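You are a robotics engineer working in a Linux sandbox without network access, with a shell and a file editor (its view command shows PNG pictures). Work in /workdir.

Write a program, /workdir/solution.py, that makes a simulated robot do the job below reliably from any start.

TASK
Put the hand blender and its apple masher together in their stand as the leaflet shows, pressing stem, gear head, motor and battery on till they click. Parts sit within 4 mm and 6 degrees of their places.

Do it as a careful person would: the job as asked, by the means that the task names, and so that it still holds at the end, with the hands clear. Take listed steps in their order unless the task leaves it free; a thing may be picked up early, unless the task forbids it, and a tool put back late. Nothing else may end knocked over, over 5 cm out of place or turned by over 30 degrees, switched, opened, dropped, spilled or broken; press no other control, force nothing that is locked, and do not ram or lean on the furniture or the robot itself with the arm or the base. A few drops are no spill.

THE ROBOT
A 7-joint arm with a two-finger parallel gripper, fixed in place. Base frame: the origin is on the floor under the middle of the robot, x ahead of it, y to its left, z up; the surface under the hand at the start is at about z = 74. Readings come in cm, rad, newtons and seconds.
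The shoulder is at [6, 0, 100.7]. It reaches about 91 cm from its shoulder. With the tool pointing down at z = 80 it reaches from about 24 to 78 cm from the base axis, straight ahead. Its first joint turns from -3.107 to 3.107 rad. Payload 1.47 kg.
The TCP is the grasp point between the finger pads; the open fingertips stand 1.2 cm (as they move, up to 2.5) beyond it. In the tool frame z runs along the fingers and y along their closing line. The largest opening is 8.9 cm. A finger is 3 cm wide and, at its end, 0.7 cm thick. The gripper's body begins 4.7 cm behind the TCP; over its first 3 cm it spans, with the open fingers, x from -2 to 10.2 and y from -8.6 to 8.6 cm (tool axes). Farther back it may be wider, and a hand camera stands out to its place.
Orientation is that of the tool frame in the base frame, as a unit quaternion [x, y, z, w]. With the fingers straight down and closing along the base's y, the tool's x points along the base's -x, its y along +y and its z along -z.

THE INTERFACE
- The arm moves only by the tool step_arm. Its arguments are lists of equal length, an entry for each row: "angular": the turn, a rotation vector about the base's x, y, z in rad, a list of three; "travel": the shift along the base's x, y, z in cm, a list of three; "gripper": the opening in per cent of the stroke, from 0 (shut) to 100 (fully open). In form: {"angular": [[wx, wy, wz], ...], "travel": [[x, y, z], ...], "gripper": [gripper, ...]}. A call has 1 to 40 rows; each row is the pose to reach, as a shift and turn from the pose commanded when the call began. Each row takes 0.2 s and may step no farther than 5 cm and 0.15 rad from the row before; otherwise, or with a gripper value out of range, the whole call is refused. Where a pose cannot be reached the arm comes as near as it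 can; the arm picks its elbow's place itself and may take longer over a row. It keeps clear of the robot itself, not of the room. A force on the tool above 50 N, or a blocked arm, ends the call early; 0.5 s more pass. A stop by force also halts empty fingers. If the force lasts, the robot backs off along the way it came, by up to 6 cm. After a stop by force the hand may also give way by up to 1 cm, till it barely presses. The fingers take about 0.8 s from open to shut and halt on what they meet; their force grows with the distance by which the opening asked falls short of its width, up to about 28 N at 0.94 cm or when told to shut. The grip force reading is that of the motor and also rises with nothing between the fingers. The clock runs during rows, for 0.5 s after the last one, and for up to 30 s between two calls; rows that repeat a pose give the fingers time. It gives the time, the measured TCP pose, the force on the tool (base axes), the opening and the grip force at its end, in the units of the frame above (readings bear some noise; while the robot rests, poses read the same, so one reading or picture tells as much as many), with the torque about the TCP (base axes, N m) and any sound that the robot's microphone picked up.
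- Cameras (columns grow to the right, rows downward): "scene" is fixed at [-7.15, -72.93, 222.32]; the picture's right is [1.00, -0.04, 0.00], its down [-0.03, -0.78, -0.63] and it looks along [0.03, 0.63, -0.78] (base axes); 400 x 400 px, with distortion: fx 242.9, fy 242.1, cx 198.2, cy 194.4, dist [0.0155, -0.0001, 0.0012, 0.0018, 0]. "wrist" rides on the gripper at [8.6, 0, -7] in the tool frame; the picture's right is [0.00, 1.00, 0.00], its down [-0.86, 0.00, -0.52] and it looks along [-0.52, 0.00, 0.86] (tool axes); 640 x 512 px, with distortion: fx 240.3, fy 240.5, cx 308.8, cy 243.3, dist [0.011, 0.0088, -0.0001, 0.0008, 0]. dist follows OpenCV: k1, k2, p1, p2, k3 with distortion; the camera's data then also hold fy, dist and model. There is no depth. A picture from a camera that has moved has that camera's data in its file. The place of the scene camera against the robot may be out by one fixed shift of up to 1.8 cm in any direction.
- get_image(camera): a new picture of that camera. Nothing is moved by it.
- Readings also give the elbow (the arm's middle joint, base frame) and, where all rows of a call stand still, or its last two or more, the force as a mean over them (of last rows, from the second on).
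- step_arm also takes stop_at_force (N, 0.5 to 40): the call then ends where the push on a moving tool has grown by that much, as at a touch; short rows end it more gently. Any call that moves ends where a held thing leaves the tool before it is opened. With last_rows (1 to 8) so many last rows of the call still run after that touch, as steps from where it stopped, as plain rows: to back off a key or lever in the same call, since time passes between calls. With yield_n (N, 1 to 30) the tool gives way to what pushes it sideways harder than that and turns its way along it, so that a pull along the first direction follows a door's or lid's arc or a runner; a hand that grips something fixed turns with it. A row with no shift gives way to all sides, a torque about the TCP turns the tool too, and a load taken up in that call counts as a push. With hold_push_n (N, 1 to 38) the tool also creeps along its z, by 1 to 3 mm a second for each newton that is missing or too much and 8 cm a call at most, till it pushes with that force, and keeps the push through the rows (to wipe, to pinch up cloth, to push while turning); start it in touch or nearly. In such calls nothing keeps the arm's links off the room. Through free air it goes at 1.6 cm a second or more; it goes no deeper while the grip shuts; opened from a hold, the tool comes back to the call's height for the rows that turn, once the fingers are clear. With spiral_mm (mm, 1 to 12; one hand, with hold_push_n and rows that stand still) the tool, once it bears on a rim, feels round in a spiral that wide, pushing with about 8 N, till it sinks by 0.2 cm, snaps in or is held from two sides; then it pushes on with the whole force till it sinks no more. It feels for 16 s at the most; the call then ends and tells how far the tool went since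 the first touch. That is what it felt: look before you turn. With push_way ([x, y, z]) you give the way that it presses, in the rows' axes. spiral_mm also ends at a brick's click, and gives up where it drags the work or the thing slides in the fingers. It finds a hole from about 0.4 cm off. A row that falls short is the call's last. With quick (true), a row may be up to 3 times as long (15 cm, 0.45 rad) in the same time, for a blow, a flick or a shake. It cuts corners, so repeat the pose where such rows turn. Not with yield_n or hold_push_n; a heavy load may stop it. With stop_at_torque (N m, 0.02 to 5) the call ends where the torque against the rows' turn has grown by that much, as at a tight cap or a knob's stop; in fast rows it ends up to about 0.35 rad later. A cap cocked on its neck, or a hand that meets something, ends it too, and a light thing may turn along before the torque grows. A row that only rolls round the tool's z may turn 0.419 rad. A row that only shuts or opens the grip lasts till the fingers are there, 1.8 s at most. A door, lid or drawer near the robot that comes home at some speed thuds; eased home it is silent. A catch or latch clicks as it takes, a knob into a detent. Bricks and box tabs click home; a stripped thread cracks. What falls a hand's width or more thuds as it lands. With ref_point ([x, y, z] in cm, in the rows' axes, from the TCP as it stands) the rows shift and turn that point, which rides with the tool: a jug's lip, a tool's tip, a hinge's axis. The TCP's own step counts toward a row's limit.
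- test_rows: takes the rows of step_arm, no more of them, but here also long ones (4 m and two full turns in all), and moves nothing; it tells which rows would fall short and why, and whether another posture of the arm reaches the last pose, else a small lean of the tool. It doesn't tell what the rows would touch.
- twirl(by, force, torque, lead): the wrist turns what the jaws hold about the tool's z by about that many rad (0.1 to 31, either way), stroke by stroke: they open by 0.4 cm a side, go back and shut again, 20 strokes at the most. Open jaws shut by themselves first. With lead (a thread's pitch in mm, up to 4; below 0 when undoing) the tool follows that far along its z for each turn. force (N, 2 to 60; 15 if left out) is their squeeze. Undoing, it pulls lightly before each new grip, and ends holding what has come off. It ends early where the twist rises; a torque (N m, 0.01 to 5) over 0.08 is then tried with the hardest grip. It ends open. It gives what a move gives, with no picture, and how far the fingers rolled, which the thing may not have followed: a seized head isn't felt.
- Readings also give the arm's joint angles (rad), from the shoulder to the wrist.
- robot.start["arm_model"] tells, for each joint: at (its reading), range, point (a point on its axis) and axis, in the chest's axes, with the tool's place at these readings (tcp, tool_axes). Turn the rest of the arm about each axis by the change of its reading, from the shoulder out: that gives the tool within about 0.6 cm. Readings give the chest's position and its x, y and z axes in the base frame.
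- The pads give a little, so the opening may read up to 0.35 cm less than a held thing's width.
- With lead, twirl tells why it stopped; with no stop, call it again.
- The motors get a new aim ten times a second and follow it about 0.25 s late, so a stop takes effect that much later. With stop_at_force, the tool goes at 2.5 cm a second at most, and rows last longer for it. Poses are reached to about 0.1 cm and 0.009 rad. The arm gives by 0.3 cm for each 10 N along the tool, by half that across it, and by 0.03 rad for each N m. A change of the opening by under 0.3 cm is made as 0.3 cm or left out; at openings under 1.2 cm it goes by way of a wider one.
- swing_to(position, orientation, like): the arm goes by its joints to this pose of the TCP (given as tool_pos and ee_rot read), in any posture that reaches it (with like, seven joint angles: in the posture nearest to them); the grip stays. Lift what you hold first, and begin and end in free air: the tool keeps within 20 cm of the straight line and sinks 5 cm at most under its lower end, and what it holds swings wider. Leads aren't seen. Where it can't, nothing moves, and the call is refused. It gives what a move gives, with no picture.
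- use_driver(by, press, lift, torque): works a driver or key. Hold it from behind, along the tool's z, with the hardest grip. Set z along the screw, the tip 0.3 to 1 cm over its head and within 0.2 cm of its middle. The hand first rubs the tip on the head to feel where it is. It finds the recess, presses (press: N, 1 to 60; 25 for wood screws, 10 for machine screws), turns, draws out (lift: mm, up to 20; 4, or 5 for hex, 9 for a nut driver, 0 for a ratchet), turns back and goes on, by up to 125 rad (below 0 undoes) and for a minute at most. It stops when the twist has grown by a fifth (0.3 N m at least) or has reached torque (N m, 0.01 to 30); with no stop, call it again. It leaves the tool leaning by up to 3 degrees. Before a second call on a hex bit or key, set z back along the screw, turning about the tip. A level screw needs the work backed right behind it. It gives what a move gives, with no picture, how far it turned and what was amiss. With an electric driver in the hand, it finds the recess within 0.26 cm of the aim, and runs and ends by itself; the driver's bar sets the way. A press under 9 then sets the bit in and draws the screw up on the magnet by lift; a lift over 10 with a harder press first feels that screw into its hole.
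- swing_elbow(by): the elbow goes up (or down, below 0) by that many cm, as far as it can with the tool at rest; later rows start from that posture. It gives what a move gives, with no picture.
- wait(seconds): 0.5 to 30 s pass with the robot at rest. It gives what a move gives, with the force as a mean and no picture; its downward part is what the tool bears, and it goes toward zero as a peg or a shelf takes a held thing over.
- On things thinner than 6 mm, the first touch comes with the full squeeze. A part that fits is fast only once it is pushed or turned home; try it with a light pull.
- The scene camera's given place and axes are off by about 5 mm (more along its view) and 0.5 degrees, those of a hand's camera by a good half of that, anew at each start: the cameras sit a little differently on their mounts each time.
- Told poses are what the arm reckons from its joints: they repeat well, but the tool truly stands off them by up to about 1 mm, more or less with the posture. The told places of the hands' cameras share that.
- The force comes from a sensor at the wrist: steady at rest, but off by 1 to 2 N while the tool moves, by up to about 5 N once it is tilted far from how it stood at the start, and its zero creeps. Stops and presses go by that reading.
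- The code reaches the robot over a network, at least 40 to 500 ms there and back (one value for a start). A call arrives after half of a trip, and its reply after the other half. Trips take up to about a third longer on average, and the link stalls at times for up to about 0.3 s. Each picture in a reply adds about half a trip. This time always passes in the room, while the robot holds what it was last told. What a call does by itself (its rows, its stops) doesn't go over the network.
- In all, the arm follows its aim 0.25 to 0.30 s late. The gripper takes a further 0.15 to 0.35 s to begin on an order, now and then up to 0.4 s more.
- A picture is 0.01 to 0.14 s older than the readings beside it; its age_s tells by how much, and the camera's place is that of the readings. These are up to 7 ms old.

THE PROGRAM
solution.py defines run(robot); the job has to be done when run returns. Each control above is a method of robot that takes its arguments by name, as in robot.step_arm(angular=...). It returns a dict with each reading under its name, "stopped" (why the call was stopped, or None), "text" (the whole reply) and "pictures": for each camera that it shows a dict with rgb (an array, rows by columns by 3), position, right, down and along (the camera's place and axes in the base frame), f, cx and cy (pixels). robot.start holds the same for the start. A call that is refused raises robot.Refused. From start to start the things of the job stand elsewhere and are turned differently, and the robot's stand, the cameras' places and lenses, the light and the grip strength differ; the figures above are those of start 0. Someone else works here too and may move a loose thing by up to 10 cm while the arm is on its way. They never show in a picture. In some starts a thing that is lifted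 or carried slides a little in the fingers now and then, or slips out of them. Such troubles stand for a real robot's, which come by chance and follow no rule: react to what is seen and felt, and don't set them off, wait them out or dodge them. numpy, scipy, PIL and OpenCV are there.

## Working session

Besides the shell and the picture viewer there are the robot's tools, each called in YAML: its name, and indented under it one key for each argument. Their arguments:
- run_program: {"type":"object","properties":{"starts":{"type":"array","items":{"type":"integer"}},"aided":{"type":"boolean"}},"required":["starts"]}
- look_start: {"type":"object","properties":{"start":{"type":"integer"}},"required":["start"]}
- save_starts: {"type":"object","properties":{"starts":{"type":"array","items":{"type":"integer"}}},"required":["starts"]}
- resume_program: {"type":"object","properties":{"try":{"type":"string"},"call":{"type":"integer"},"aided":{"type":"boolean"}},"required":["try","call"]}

Start 0 reads:
clock: 0.0
tool_pos: [38.42, 34.81, 102.87]
ee_rot: [-0.001, 1.0, 0.0, 0.001]
force: [0.0, 0.0, 0.0]
torque: [0.0, 0.0, 0.0]
finger_gap: 8.87
finger_force: 0.1
joint angles: [0.771, -0.012, 0.049, 1.878, 0.0, 1.274, -2.321]
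elbow: [9.3, 3.58, 130.1]
chest position: [-0.01, 0.01, 100.69]
chest axes: [[1.0, 0.0004, 0.0], [-0.0004, 1.0, 0.0], [0.0, 0.0, 1.0]]
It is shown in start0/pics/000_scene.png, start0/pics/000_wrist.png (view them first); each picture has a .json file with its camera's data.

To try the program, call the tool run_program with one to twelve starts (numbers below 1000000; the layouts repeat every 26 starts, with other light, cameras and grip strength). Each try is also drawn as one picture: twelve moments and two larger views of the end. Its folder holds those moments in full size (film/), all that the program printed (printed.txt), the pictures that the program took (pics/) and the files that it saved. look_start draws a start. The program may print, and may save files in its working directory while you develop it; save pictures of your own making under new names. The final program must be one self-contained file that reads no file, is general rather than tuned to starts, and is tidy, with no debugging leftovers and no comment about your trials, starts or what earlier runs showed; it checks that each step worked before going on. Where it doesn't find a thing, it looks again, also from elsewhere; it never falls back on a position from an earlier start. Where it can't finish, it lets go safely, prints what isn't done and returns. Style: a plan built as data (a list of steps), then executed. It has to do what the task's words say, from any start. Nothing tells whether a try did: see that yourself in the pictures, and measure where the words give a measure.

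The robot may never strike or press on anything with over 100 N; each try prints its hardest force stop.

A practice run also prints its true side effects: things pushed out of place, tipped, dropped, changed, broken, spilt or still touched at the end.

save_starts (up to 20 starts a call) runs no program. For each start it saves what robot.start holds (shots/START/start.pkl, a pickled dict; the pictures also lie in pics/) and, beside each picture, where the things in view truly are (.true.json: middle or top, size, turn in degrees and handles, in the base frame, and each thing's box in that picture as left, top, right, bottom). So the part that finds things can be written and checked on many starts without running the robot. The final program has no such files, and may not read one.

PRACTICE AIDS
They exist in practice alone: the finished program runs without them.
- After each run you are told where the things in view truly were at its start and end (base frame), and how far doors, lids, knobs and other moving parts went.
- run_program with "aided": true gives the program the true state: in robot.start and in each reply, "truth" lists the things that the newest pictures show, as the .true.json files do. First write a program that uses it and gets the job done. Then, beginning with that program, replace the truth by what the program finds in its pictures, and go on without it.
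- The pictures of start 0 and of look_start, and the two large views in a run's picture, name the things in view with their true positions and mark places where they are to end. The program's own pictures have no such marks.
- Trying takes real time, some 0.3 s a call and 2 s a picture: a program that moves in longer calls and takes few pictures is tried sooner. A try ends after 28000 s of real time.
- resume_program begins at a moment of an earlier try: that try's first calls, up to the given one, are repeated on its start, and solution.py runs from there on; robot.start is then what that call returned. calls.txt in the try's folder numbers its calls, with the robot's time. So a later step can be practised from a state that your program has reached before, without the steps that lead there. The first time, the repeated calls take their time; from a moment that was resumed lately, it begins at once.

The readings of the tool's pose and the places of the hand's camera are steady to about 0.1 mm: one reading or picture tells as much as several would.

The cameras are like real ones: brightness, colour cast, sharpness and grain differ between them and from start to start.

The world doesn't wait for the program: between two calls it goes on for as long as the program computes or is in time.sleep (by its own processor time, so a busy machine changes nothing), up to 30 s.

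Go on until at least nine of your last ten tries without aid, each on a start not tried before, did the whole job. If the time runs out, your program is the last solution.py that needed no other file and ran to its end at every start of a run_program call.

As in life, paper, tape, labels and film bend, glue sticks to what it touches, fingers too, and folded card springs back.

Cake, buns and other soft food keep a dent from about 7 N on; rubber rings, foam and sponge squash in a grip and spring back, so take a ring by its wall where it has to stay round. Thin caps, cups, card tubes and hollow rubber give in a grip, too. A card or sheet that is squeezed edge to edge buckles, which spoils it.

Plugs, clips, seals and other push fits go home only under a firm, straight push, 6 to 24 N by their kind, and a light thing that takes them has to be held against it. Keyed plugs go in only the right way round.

```bash
cd /workdir; ls -laR . | head -50; cat start0/pics/*.json; nproc; free -g
```

```text
.:
total 16
drwxr-xr-x  4 agent agent 4096 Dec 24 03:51 .
drwxr-xr-x 22 root  root  4096 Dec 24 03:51 ..
drwxr-xr-x  2 agent agent 4096 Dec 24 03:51 pics
drwxr-xr-x  3 agent agent 4096 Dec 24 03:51 start0

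./pics:
total 8
drwxr-xr-x 2 agent agent 4096 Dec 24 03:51 .
drwxr-xr-x 4 agent agent 4096 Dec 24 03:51 ..

./start0:
total 12
drwxr-xr-x 3 agent agent 4096 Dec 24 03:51 .
drwxr-xr-x 4 agent agent 4096 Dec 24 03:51 ..
drwxr-xr-x 2 agent agent 4096 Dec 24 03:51 pics

./start0/pics:
total 652
drwxr-xr-x 2 agent agent   4096 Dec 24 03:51 .
drwxr-xr-x 3 agent agent   4096 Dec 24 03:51 ..
-rw-r--r-- 1 agent agent    274 Jan  1  1970 000_scene.json
-rw-r--r-- 1 agent agent 225717 Jan  1  1970 000_scene.png
-rw-r--r-- 1 agent agent    268 Jan  1  1970 000_wrist.json
-rw-r--r-- 1 agent agent 421179 Jan  1  1970 000_wrist.png
{"position": [-7.15, -72.93, 222.32], "right": [0.9992, -0.0398, 0.0], "down": [-0.0309, -0.7763, -0.6296], "along": [0.025, 0.6291, -0.7769], "f": 242.9, "cx": 198.2, "cy": 194.4, "fy": 242.1, "dist": [0.0155, -0.0001, 0.0012, 0.0018, 0], "model": "radial", "age_s": 0.115}{"position": [29.79, 34.89, 109.86], "right": [-0.0023, 1.0, 0.001], "down": [0.8539, 0.0014, 0.5204], "along": [0.5204, 0.002, -0.8539], "f": 240.3, "cx": 308.8, "cy": 243.3, "fy": 240.5, "dist": [0.011, 0.0088, -0.0001, 0.0008, 0], "model": "radial", "age_s": 0.044}2
               total        used        free      shared  buff/cache   available
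Mem:               3           0           3           0           0           3
Swap:              0           0           0
```

View /workdir/start0/pics/000_scene.png

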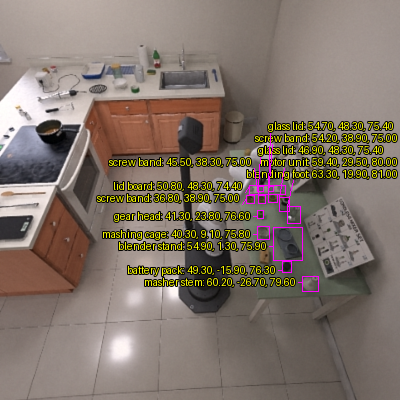

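View /workdir/start0/pics/000_wrist.png

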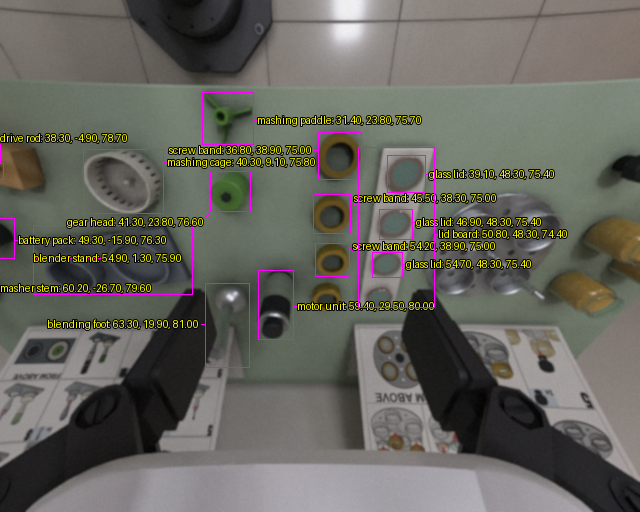

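save_starts:
  starts: [0,1,2,3,4,5,6,7,8,9,10,11,12,13,14,15,16,17,18,19]

```text
shots/0: start.pkl, pics/000_scene.true.json, pics/000_wrist.true.json
shots/1: start.pkl, pics/000_scene.true.json, pics/000_wrist.true.json
shots/2: start.pkl, pics/000_scene.true.json, pics/000_wrist.true.json
shots/3: start.pkl, pics/000_scene.true.json, pics/000_wrist.true.json
shots/4: start.pkl, pics/000_scene.true.json, pics/000_wrist.true.json
shots/5: start.pkl, pics/000_scene.true.json, pics/000_wrist.true.json
shots/6: start.pkl, pics/000_scene.true.json, pics/000_wrist.true.json
shots/7: start.pkl, pics/000_scene.true.json, pics/000_wrist.true.json
shots/8: start.pkl, pics/000_scene.true.json, pics/000_wrist.true.json
shots/9: start.pkl, pics/000_scene.true.json, pics/000_wrist.true.json
shots/10: start.pkl, pics/000_scene.true.json, pics/000_wrist.true.json
shots/11: start.pkl, pics/000_scene.true.json, pics/000_wrist.true.json
shots/12: start.pkl, pics/000_scene.true.json, pics/000_wrist.true.json
shots/13: start.pkl, pics/000_scene.true.json, pics/000_wrist.true.json
shots/14: start.pkl, pics/000_scene.true.json, pics/000_wrist.true.json
shots/15: start.pkl, pics/000_scene.true.json, pics/000_wrist.true.json
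shots/16: start.pkl, pics/000_scene.true.json, pics/000_wrist.true.json
shots/17: start.pkl, pics/000_scene.true.json, pics/000_wrist.true.json
shots/18: start.pkl, pics/000_scene.true.json, pics/000_wrist.true.json
shots/19: start.pkl, pics/000_scene.true.json, pics/000_wrist.true.json
```

```bash
cd /workdir; ls -R shots | head -30; cat shots/0/pics/*.true.json; python3 -c "
import pickle
d=pickle.load(open('shots/0/start.pkl','rb'))
for k,v in d.items():
    if k!='pictures': print(k,v)
"; pip list 2>/dev/null
```

```text
shots:
0
1
10
11
12
13
14
15
16
17
18
19
2
3
4
5
6
7
8
9

shots/0:
pics
start.pkl

shots/0/pics:
000_scene.json
000_scene.png
000_scene.true.json
{"time_s": 0.0, "things": [{"name": "blender stand", "centre": [54.9, 1.3, 75.9], "size": [22.0, 11.0, 3.8], "yaw": -82.0, "tilt": 0, "foot_top_z": [74.0, 77.8], "box": [273, 227, 302, 260]}, {"name": "mashing cage", "centre": [40.3, 9.1, 75.8], "size": [8.0, 8.0, 3.6], "yaw": 74.0, "tilt": 0, "foot_top_z": [74.0, 77.6], "box": [257, 226, 269, 239]}, {"name": "mashing paddle", "centre": [31.4, 23.8, 75.7], "size": [5.2, 6.0, 3.4], "yaw": -137.0, "tilt": 0, "foot_top_z": [74.0, 77.4]}, {"name": "drive rod", "centre": [38.3, -4.9, 78.7], "size": [1.4, 1.4, 8.5], "yaw": 75.0, "tilt": 0, "foot_top_z": [74.5, 83.0]}, {"name": "blending foot", "centre": [63.3, 19.9, 81.0], "size": [6.0, 5.8, 14.1], "yaw": -40.0, "tilt": 0, "foot_top_z": [74.0, 88.1], "box": [287, 206, 300, 223]}, {"name": "masher stem", "centre": [60.2, -26.7, 79.6], "size": [8.0, 8.0, 11.3], "yaw": 118.0, "tilt": 0, "foot_top_z": [74.0, 85.3], "box": [302, 276, 318, 291]}, {"name": "gear head", "centre": [41.3, 23.8, 76.6], "size": [4.4, 4.4, 5.2], "yaw": -24.0, "tilt": 0, "foot_top_z": [74.0, 79.2], "box": [257, 210, 263, 218]}, {"name": "motor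 unit", "centre": [59.4, 29.5, 80.0], "size": [4.8, 4.8, 12.0], "yaw": 45.0, "tilt": 0, "foot_top_z": [74.0, 86.0], "box": [279, 197, 289, 211]}, {"name": "battery pack", "centre": [49.3, -15.9, 76.3], "size": [4.8, 4.8, 4.7], "yaw": -33.0, "tilt": 0, "foot_top_z": [74.0, 78.7], "box": [282, 261, 291, 272]}, {"name": "screw band", "centre": [36.8, 38.9, 75.0], "size": [5.7, 5.7, 2.1], "yaw": 90.0, "tilt": 0, "foot_top_z": [74.0, 76.1], "box": [246, 195, 254, 203]}, {"name": "screw band", "centre": [45.5, 38.3, 75.0], "size": [5.7, 5.7, 2.1], "yaw": 90.0, "tilt": 0, "foot_top_z": [74.0, 76.1], "box": [258, 195, 265, 203]}, {"name": "glass lid", "centre": [39.1, 48.3, 75.4], "size": [4.8, 4.8, 1.3], "yaw": 90.0, "tilt": 0, "foot_top_z": [74.8, 76.1]}, {"name": "glass lid", "centre": [46.9, 48.3, 75.4], "size": [4.8, 4.8, 1.3], "yaw": 90.0, "tilt": 0, "foot_top_z": [74.8, 76.1], "box": [258, 186, 263, 191]}, {"name": "screw band", "centre": [54.2, 38.9, 75.0], "size": [5.7, 5.7, 2.1], "yaw": 90.0, "tilt": 0, "foot_top_z": [74.0, 76.1], "box": [268, 194, 277, 202]}, {"name": "lid board", "centre": [50.8, 48.3, 74.4], "size": [7.0, 30.0, 0.8], "yaw": 90.0, "tilt": 0, "foot_top_z": [74.0, 74.8], "box": [249, 185, 285, 194]}, {"name": "glass lid", "centre": [54.7, 48.3, 75.4], "size": [4.8, 4.8, 1.3], "yaw": 90.0, "tilt": 0, "foot_top_z": [74.8, 76.1], "box": [268, 186, 273, 191]}]}{"time_s": 0.0, "things": [{"name": "blender stand", "centre": [54.9, 1.3, 75.9], "size": [22.0, 11.0, 3.8], "yaw": -82.0, "tilt": 0, "foot_top_z": [74.0, 77.8], "box": [33, 225, 192, 294]}, {"name": "mashing cage", "centre": [40.3, 9.1, 75.8], "size": [8.0, 8.0, 3.6], "yaw": 74.0, "tilt": 0, "foot_top_z": [74.0, 77.6], "box": [83, 149, 163, 213]}, {"name": "mashing paddle", "centre": [31.4, 23.8, 75.7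], "size": [5.2, 6.0, 3.4], "yaw": -137.0, "tilt": 0, "foot_top_z": [74.0, 77.4], "box": [202, 92, 253, 144]}, {"name": "drive rod", "centre": [38.3, -4.9, 78.7], "size": [1.4, 1.4, 8.5], "yaw": 75.0, "tilt": 0, "foot_top_z": [74.5, 83.0], "box": [-39, 163, 3, 179]}, {"name": "blending foot", "centre": [63.3, 19.9, 81.0], "size": [6.0, 5.8, 14.1], "yaw": -40.0, "tilt": 0, "foot_top_z": [74.0, 88.1], "box": [205, 283, 249, 367]}, {"name": "masher stem", "centre": [60.2, -26.7, 79.6], "size": [8.0, 8.0, 11.3], "yaw": 118.0, "tilt": 0, "foot_top_z": [74.0, 85.3], "box": [-38, 269, -3, 304]}, {"name": "gear head", "centre": [41.3, 23.8, 76.6], "size": [4.4, 4.4, 5.2], "yaw": -24.0, "tilt": 0, "foot_top_z": [74.0, 79.2], "box": [210, 171, 250, 211]}, {"name": "motor unit", "centre": [59.4, 29.5, 80.0], "size": [4.8, 4.8, 12.0], "yaw": 45.0, "tilt": 0, "foot_top_z": [74.0, 86.0], "box": [258, 270, 293, 339]}, {"name": "battery pack", "centre": [49.3, -15.9, 76.3], "size": [4.8, 4.8, 4.7], "yaw": -33.0, "tilt": 0, "foot_top_z": [74.0, 78.7], "box": [-38, 218, 14, 258]}, {"name": "screw band", "centre": [36.8, 38.9, 75.0], "size": [5.7, 5.7, 2.1], "yaw": 90.0, "tilt": 0, "foot_top_z": [74.0, 76.1], "box": [318, 132, 361, 179]}, {"name": "screw band", "centre": [45.5, 38.3, 75.0], "size": [5.7, 5.7, 2.1], "yaw": 90.0, "tilt": 0, "foot_top_z": [74.0, 76.1], "box": [313, 194, 350, 233]}, {"name": "glass lid", "centre": [39.1, 48.3, 75.4], "size": [4.8, 4.8, 1.3], "yaw": 90.0, "tilt": 0, "foot_top_z": [74.8, 76.1], "box": [387, 155, 425, 192]}, {"name": "glass lid", "centre": [46.9, 48.3, 75.4], "size": [4.8, 4.8, 1.3], "yaw": 90.0, "tilt": 0, "foot_top_z": [74.8, 76.1], "box": [379, 209, 412, 239]}, {"name": "screw band", "centre": [54.2, 38.9, 75.0], "size": [5.7, 5.7, 2.1], "yaw":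 90.0, "tilt": 0, "foot_top_z": [74.0, 76.1], "box": [315, 243, 349, 276]}, {"name": "lid board", "centre": [50.8, 48.3, 74.4], "size": [7.0, 30.0, 0.8], "yaw": 90.0, "tilt": 0, "foot_top_z": [74.0, 74.8], "box": [358, 147, 434, 307]}, {"name": "glass lid", "centre": [54.7, 48.3, 75.4], "size": [4.8, 4.8, 1.3], "yaw": 90.0, "tilt": 0, "foot_top_z": [74.8, 76.1], "box": [372, 252, 402, 277]}]}stopped None
text clock: 0.0
tool_pos: [38.42, 34.81, 102.87]
ee_rot: [-0.001, 1.0, 0.0, 0.001]
force: [0.0, 0.0, 0.0]
torque: [0.0, 0.0, 0.0]
finger_gap: 8.87
finger_force: 0.1
joint angles: [0.771, -0.012, 0.049, 1.878, 0.0, 1.274, -2.321]
elbow: [9.3, 3.58, 130.1]
chest position: [-0.01, 0.01, 100.69]
chest axes: [[1.0, 0.0004, 0.0], [-0.0004, 1.0, 0.0], [0.0, 0.0, 1.0]]
clock 0.0
tool_pos [38.42, 34.81, 102.87]
ee_rot [-0.001, 1.0, 0.0, 0.001]
force [0.0, 0.0, 0.0]
torque [0.0, 0.0, 0.0]
finger_gap 8.87
finger_force 0.1
joint angles [0.771, -0.012, 0.049, 1.878, 0.0, 1.274, -2.321]
elbow [9.3, 3.58, 130.1]
chest position [-0.01, 0.01, 100.69]
chest axes [[1.0, 0.0004, 0.0], [-0.0004, 1.0, 0.0], [0.0, 0.0, 1.0]]
arm_model {'at': [0.77178, -0.01169, 0.04939, 1.87745, -0.00087, 1.27426, -2.32164], 'range': [[-3.05433, 3.05433], [-2.02458, 2.05949], [-3.05433, 3.05433], [-0.05236, 3.15905], [-3.05433, 3.05433], [-1.65806, 3.10669], [-3.05433, 3.05433]], 'point': [[6.0, 0.0, 0.0], [6.0, 0.0, 0.0], [5.76, -0.24, 29.3], [9.33, 3.6, 29.36], [33.2, 29.24, 26.82], [33.2, 29.24, 26.82], [38.39, 34.81, 17.13]], 'axis': [[0.0, 0.0, 1.0], [-0.6975, 0.7166, 0.0], [-0.0083, -0.0081, 0.9999], [-0.732, 0.6813, -0.0006], [0.652, 0.7002, -0.2907], [-0.7322, 0.6811, -0.0014], [0.0021, 0.0002, -1.0]], 'slides': [False, False, False, False, False, False, False], 'tcp': [38.42, 34.81, 2.15], 'tool_axes':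 [[-1.0, -0.0015, -0.0021], [-0.0015, 1.0, 0.0002], [0.0021, 0.0002, -1.0]]}
```

```bash
cd /workdir; python3 -V; python3 -c "
import numpy, scipy, cv2, PIL; print(numpy.__version__, scipy.__version__, cv2.__version__)
try:
    import matplotlib; print('mpl')
except Exception as e: print(e)
try:
    import torch; print('torch')
except Exception as e: print(e)
"; which gcc g++ cc; python3 -c "
import pickle,json
for s in range(20):
    d=pickle.load(open(f'shots/{s}/start.pkl','rb'))
    T={}
    for c in ['scene','wrist']:
        for t in json.load(open(f'shots/{s}/pics/000_{c}.true.json'))['things']: T[t['name']]=t
    print(s,d['tool_pos'],d['ee_rot'],d['pictures']['scene']['position'], d['joint angles'])
    for n,t in T.items(): print('    ',n,t['centre'],t['size'],t['yaw'],t['tilt'],t['foot_top_z'], {k:v for k,v in t.items() if k not in ('name','centre','size','yaw','tilt','foot_top_z','box')}) if s<5 else None
"
python3 -c "
from PIL import Image
W=Image.new('RGB',(1920,1536))
for s in range(9):
    W.paste(Image.open(f'shots/{s}/pics/000_wrist.png'),(s%3*640,s//3*512))
W.save('pics/m1.png')
"
```

```text
Python 3.13.15
2.3.5 1.16.1 4.12.0
No module named 'matplotlib'
No module named 'torch'
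0 [38.42, 34.81, 102.87] [-0.001, 1.0, 0.0, 0.001] [ -7.15 -72.93 222.32] [0.771, -0.012, 0.049, 1.878, 0.0, 1.274, -2.321]
     blender stand [54.9, 1.3, 75.9] [22.0, 11.0, 3.8] -82.0 0 [74.0, 77.8] {}
     mashing cage [40.3, 9.1, 75.8] [8.0, 8.0, 3.6] 74.0 0 [74.0, 77.6] {}
     mashing paddle [31.4, 23.8, 75.7] [5.2, 6.0, 3.4] -137.0 0 [74.0, 77.4] {}
     drive rod [38.3, -4.9, 78.7] [1.4, 1.4, 8.5] 75.0 0 [74.5, 83.0] {}
     blending foot [63.3, 19.9, 81.0] [6.0, 5.8, 14.1] -40.0 0 [74.0, 88.1] {}
     masher stem [60.2, -26.7, 79.6] [8.0, 8.0, 11.3] 118.0 0 [74.0, 85.3] {}
     gear head [41.3, 23.8, 76.6] [4.4, 4.4, 5.2] -24.0 0 [74.0, 79.2] {}
     motor unit [59.4, 29.5, 80.0] [4.8, 4.8, 12.0] 45.0 0 [74.0, 86.0] {}
     battery pack [49.3, -15.9, 76.3] [4.8, 4.8, 4.7] -33.0 0 [74.0, 78.7] {}
     screw band [54.2, 38.9, 75.0] [5.7, 5.7, 2.1] 90.0 0 [74.0, 76.1] {}
     glass lid [54.7, 48.3, 75.4] [4.8, 4.8, 1.3] 90.0 0 [74.8, 76.1] {}
     lid board [50.8, 48.3, 74.4] [7.0, 30.0, 0.8] 90.0 0 [74.0, 74.8] {}
1 [38.93, 2.12, 108.28] [0.0, 1.0, 0.001, 0.0] [ -9.23 -88.99 207.71] [1.363, -0.906, -0.787, 2.131, -0.597, 1.714, -2.429]
     blender stand [48.4, -3.2, 75.9] [22.0, 11.0, 3.8] -85.0 0 [74.0, 77.8] {}
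     mashing cage [48.1, -21.1, 75.8] [8.0, 8.0, 3.6] 99.0 0 [74.0, 77.6] {}
     mashing paddle [34.3, 11.1, 75.7] [5.2, 6.0, 3.4] 151.0 0 [74.0, 77.4] {}
     drive rod [35.7, -17.7, 78.7] [1.4, 1.4, 8.5] 75.0 0 [74.5, 83.0] {}
     blending foot [63.3, 25.2, 81.0] [6.0, 5.8, 14.1] -82.0 0 [74.0, 88.1] {}
     masher stem [60.7, -22.3, 79.6] [8.0, 8.0, 11.3] -11.0 0 [74.0, 85.3] {}
     gear head [51.5, 17.4, 76.6] [4.4, 4.4, 5.2] 98.0 0 [74.0, 79.2] {}
     motor unit [43.7, 22.1, 80.0] [4.8, 4.8, 12.0] 79.0 0 [74.0, 86.0] {}
     battery pack [41.1, -34.0, 76.3] [4.8, 4.8, 4.7] 84.0 0 [74.0, 78.7] {}
     rod holder [36.4, -14.8, 75.6] [10.0, 5.0, 3.2] -105.0 0 [74.0, 77.2] {}
2 [38.54, -2.58, 108.89] [0.0, 1.0, 0.0, 0.0] [-29.89 -94.34 206.55] [-1.487, -0.995, 0.791, 2.108, 0.658, 1.801, 2.332]
     blender stand [53.9, -6.2, 75.9] [22.0, 11.0, 3.8] -78.0 0 [74.0, 77.8] {}
     mashing cage [48.1, -26.8, 75.8] [8.0, 8.0, 3.6] 38.0 0 [74.0, 77.6] {}
     mashing paddle [48.1, 21.7, 75.7] [5.2, 6.0, 3.4] 109.0 0 [74.0, 77.4] {}
     drive rod [38.8, -17.1, 78.7] [1.4, 1.4, 8.5] 89.0 0 [74.5, 83.0] {}
     blending foot [66.2, 4.2, 81.0] [6.0, 5.8, 14.1] 176.0 0 [74.0, 88.1] {}
     masher stem [62.5, -32.0, 79.6] [8.0, 8.0, 11.3] -21.0 0 [74.0, 85.3] {}
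     gear head [34.4, 5.0, 76.6] [4.4, 4.4, 5.2] -117.0 0 [74.0, 79.2] {}
     motor unit [50.7, 12.3, 80.0] [4.8, 4.8, 12.0] -89.0 0 [74.0, 86.0] {}
     battery pack [37.1, -26.0, 76.3] [4.8, 4.8, 4.7] -33.0 0 [74.0, 78.7] {}
     rod holder [38.9, -14.1, 75.6] [10.0, 5.0, 3.2] -91.0 0 [74.0, 77.2] {}
3 [25.79, -25.94, 99.9] [0.0, 1.0, 0.0, 0.0] [ -21.9  -105.37  195.68] [-0.911, -0.515, -0.007, 2.429, -0.003, 1.227, 2.225]
     blender stand [62.9, -8.1, 75.9] [22.0, 11.0, 3.8] 58.0 0 [74.0, 77.8] {}
     mashing cage [59.2, -30.3, 75.8] [8.0, 8.0, 3.6] -11.0 0 [74.0, 77.6] {}
     mashing paddle [44.8, 0.9, 75.7] [5.2, 6.0, 3.4] 37.0 0 [74.0, 77.4] {}
     drive rod [46.3, -21.5, 78.7] [1.4, 1.4, 8.5] 106.0 0 [74.5, 83.0] {}
     blending foot [72.6, 15.3, 81.0] [6.0, 5.8, 14.1] 34.0 0 [74.0, 88.1] {}
     masher stem [74.1, -35.1, 79.6] [8.0, 8.0, 11.3] 64.0 0 [74.0, 85.3] {}
     gear head [51.4, 16.2, 76.6] [4.4, 4.4, 5.2] -138.0 0 [74.0, 79.2] {}
     motor unit [61.7, 12.7, 80.0] [4.8, 4.8, 12.0] 52.0 0 [74.0, 86.0] {}
     battery pack [44.5, -31.7, 76.3] [4.8, 4.8, 4.7] -159.0 0 [74.0, 78.7] {}
     rod holder [45.4, -18.7, 75.6] [10.0, 5.0, 3.2] -74.0 0 [74.0, 77.2] {}
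4 [42.17, -19.06, 104.05] [0.0, 1.0, 0.0, 0.0] [-93.06 221.27 221.42] [-0.719, -0.243, 0.208, 2.079, 0.052, 1.302, 2.611]
     blender stand [72.0, 15.9, 75.9] [22.0, 11.0, 3.8] -89.0 0 [74.0, 77.8] {}
     mashing cage [47.1, -10.0, 75.8] [8.0, 8.0, 3.6] 48.0 0 [74.0, 77.6] {}
     mashing paddle [47.3, 20.7, 75.7] [5.2, 6.0, 3.4] 38.0 0 [74.0, 77.4] {}
     drive rod [50.0, 1.9, 78.7] [1.4, 1.4, 8.5] 76.0 0 [74.5, 83.0] {}
     blending foot [68.3, 38.7, 81.0] [6.0, 5.8, 14.1] -48.0 0 [74.0, 88.1] {}
     masher stem [64.8, -4.3, 79.6] [8.0, 8.0, 11.3] -80.0 0 [74.0, 85.3] {}
     gear head [55.9, 28.9, 76.6] [4.4, 4.4, 5.2] -53.0 0 [74.0, 79.2] {}
     motor unit [57.6, 38.2, 80.0] [4.8, 4.8, 12.0] -146.0 0 [74.0, 86.0] {}
     battery pack [59.2, 15.0, 76.3] [4.8, 4.8, 4.7] 35.0 0 [74.0, 78.7] {}
     rod holder [50.7, 4.8, 75.6] [10.0, 5.0, 3.2] -104.0 0 [74.0, 77.2] {}
5 [43.03, 31.59, 105.27] [0.0, 1.0, 0.0, 0.0] [-19.17 -94.26 196.29] [0.67, 0.024, 0.037, 1.766, -0.002, 1.351, -2.435]
6 [40.27, 12.37, 104.12] [-0.001, 1.0, -0.001, 0.0] [-160.85  240.52  208.19] [1.251, -0.548, -0.712, 2.196, -0.354, 1.393, -2.461]
7 [37.95, 13.49, 109.0] [-0.001, 1.0, 0.0, 0.0] [ 16.51 -59.64 217.79] [1.227, -0.571, -0.599, 2.101, -0.309, 1.531, -2.426]
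8 [49.98, -18.81, 98.66] [0.0, 1.0, 0.0, 0.0] [-167.75  219.55  125.29] [-0.267, 0.017, -0.14, 1.965, 0.003, 1.161, 2.735]
9 [37.96, 27.76, 107.0] [-0.001, 1.0, 0.0, 0.0] [  4.37 -94.32 206.14] [0.719, -0.188, -0.003, 1.948, -0.002, 1.384, -2.428]
10 [45.76, 6.8, 100.47] [0.002, 1.0, -0.001, 0.0] [-102.73  -99.69  186.98] [1.606, -0.759, -1.105, 2.138, -0.67, 1.442, -2.396]
11 [40.14, -24.53, 105.11] [0.0, 1.0, 0.0, 0.001] [-85.95 218.71 216.19] [-0.661, -0.201, 0.033, 2.014, 0.009, 1.326, 2.513]
12 [26.27, 29.3, 105.18] [-0.002, 1.0, 0.0, 0.0] [-10.47 -89.17 197.83] [0.96, -0.419, 0.005, 2.204, 0.002, 1.354, -2.18]
13 [45.06, 28.54, 100.33] [0.0, 1.0, -0.001, -0.001] [ -36.15 -100.65  194.08] [0.531, 0.026, 0.101, 1.904, -0.003, 1.211, -2.51]
14 [45.33, -9.52, 107.75] [-0.001, 1.0, 0.0, 0.0] [-168.98  223.74  151.5 ] [-1.735, -0.756, 1.03, 1.939, 0.63, 1.639, 2.334]
15 [41.27, 20.95, 103.42] [0.0, 1.0, 0.0, 0.0] [-29.36 -74.73 221.83] [0.984, -0.253, -0.4, 2.089, -0.101, 1.288, -2.517]
16 [36.53, 14.17, 106.68] [0.0, 1.0, 0.0, 0.0] [-154.69  230.    155.06] [1.122, -0.578, -0.511, 2.203, -0.272, 1.459, -2.428]
17 [41.68, 0.23, 105.38] [-0.001, 1.0, 0.0, 0.0] [ -6.99 -73.67 224.01] [1.332, -0.855, -0.888, 2.149, -0.628, 1.611, -2.52]
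18 [39.17, -0.76, 106.87] [-0.001, 1.0, 0.0, 0.0] [ 23.54 -73.11 199.73] [0.935, -0.702, -0.67, 2.196, -0.412, 1.534, -2.735]
19 [47.42, 7.45, 99.02] [-0.001, 1.0, 0.0, 0.0] [-179.41  229.57  206.04] [1.597, -0.614, -1.176, 2.129, -0.581, 1.323, -2.485]which: no gcc in (/usr/local/sbin:/usr/local/bin:/usr/sbin:/usr/bin:/sbin:/bin)
which: no g++ in (/usr/local/sbin:/usr/local/bin:/usr/sbin:/usr/bin:/sbin:/bin)
which: no cc in (/usr/local/sbin:/usr/local/bin:/usr/sbin:/usr/bin:/sbin:/bin)
```

View /workdir/pics/m1.png

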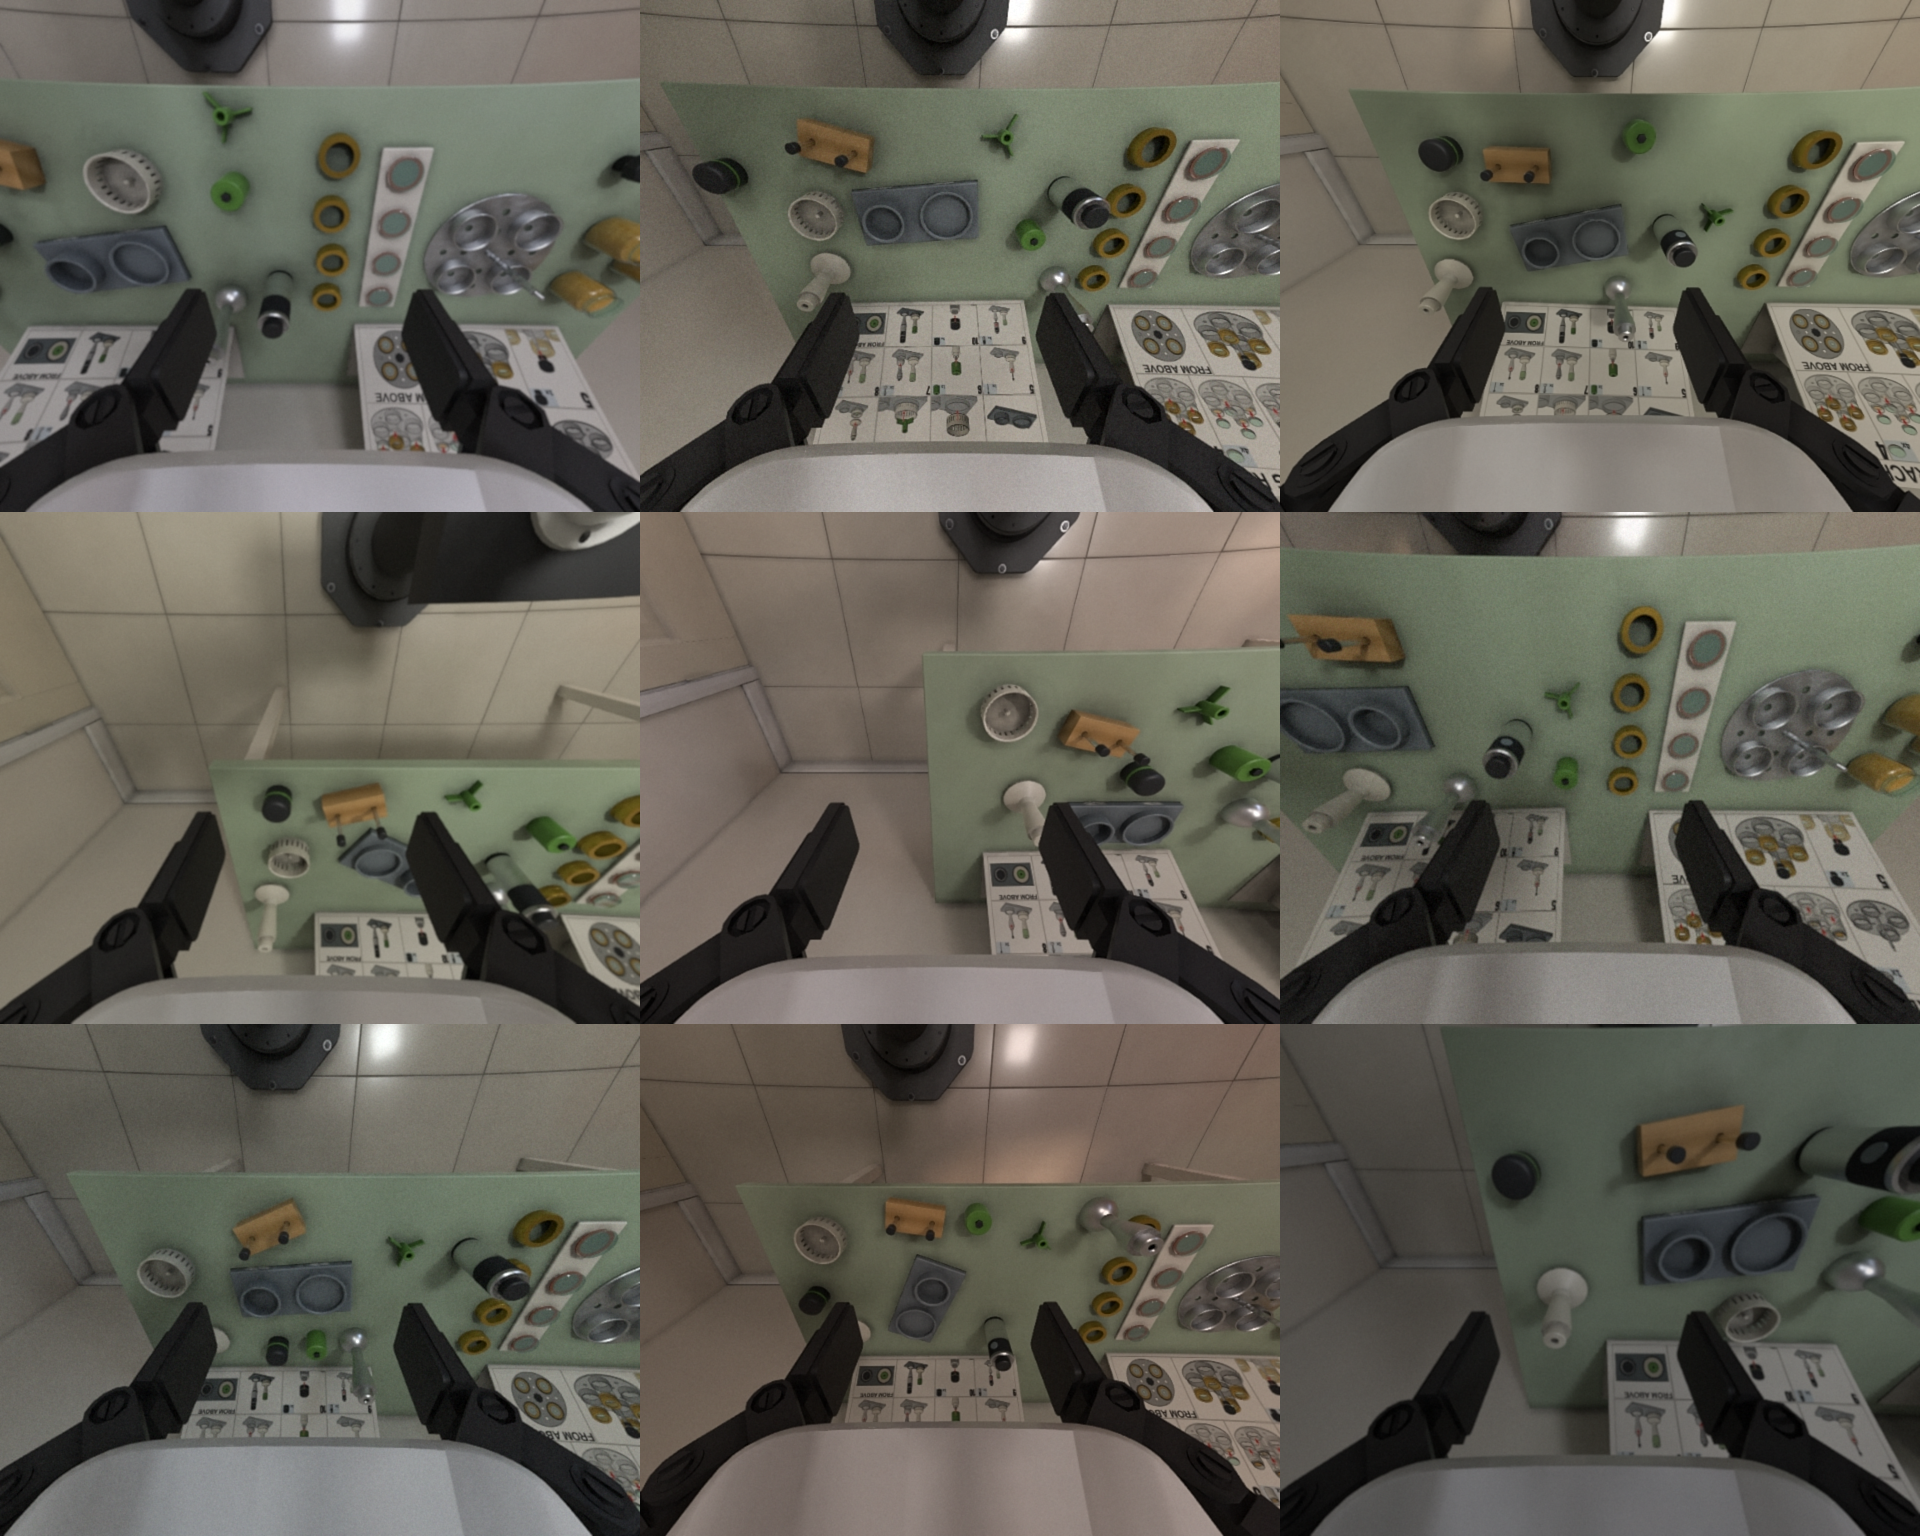

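save_starts:
  starts: [20,21,22,23,24,25]

```text
shots/20: start.pkl, pics/000_scene.true.json, pics/000_wrist.true.json
shots/21: start.pkl, pics/000_scene.true.json, pics/000_wrist.true.json
shots/22: start.pkl, pics/000_scene.true.json, pics/000_wrist.true.json
shots/23: start.pkl, pics/000_scene.true.json, pics/000_wrist.true.json
shots/24: start.pkl, pics/000_scene.true.json, pics/000_wrist.true.json
shots/25: start.pkl, pics/000_scene.true.json, pics/000_wrist.true.json
```

look_start:
  start: 1

```text
clock: 0.0
tool_pos: [38.93, 2.12, 108.28]
ee_rot: [0.0, 1.0, 0.001, 0.0]
force: [0.0, 0.0, 0.0]
torque: [0.0, 0.0, 0.0]
finger_gap: 8.89
finger_force: 0.1
joint angles: [1.363, -0.906, -0.787, 2.131, -0.597, 1.714, -2.429]
elbow: [5.41, -21.1, 121.71]
chest position: [0.01, -0.01, 100.71]
chest axes: [[1.0, 0.0004, 0.0], [-0.0004, 1.0, 0.0], [0.0, 0.0, 1.0]]
pictures: runs/003_start1/pics/000_scene.png, runs/003_start1/pics/000_wrist.png
```

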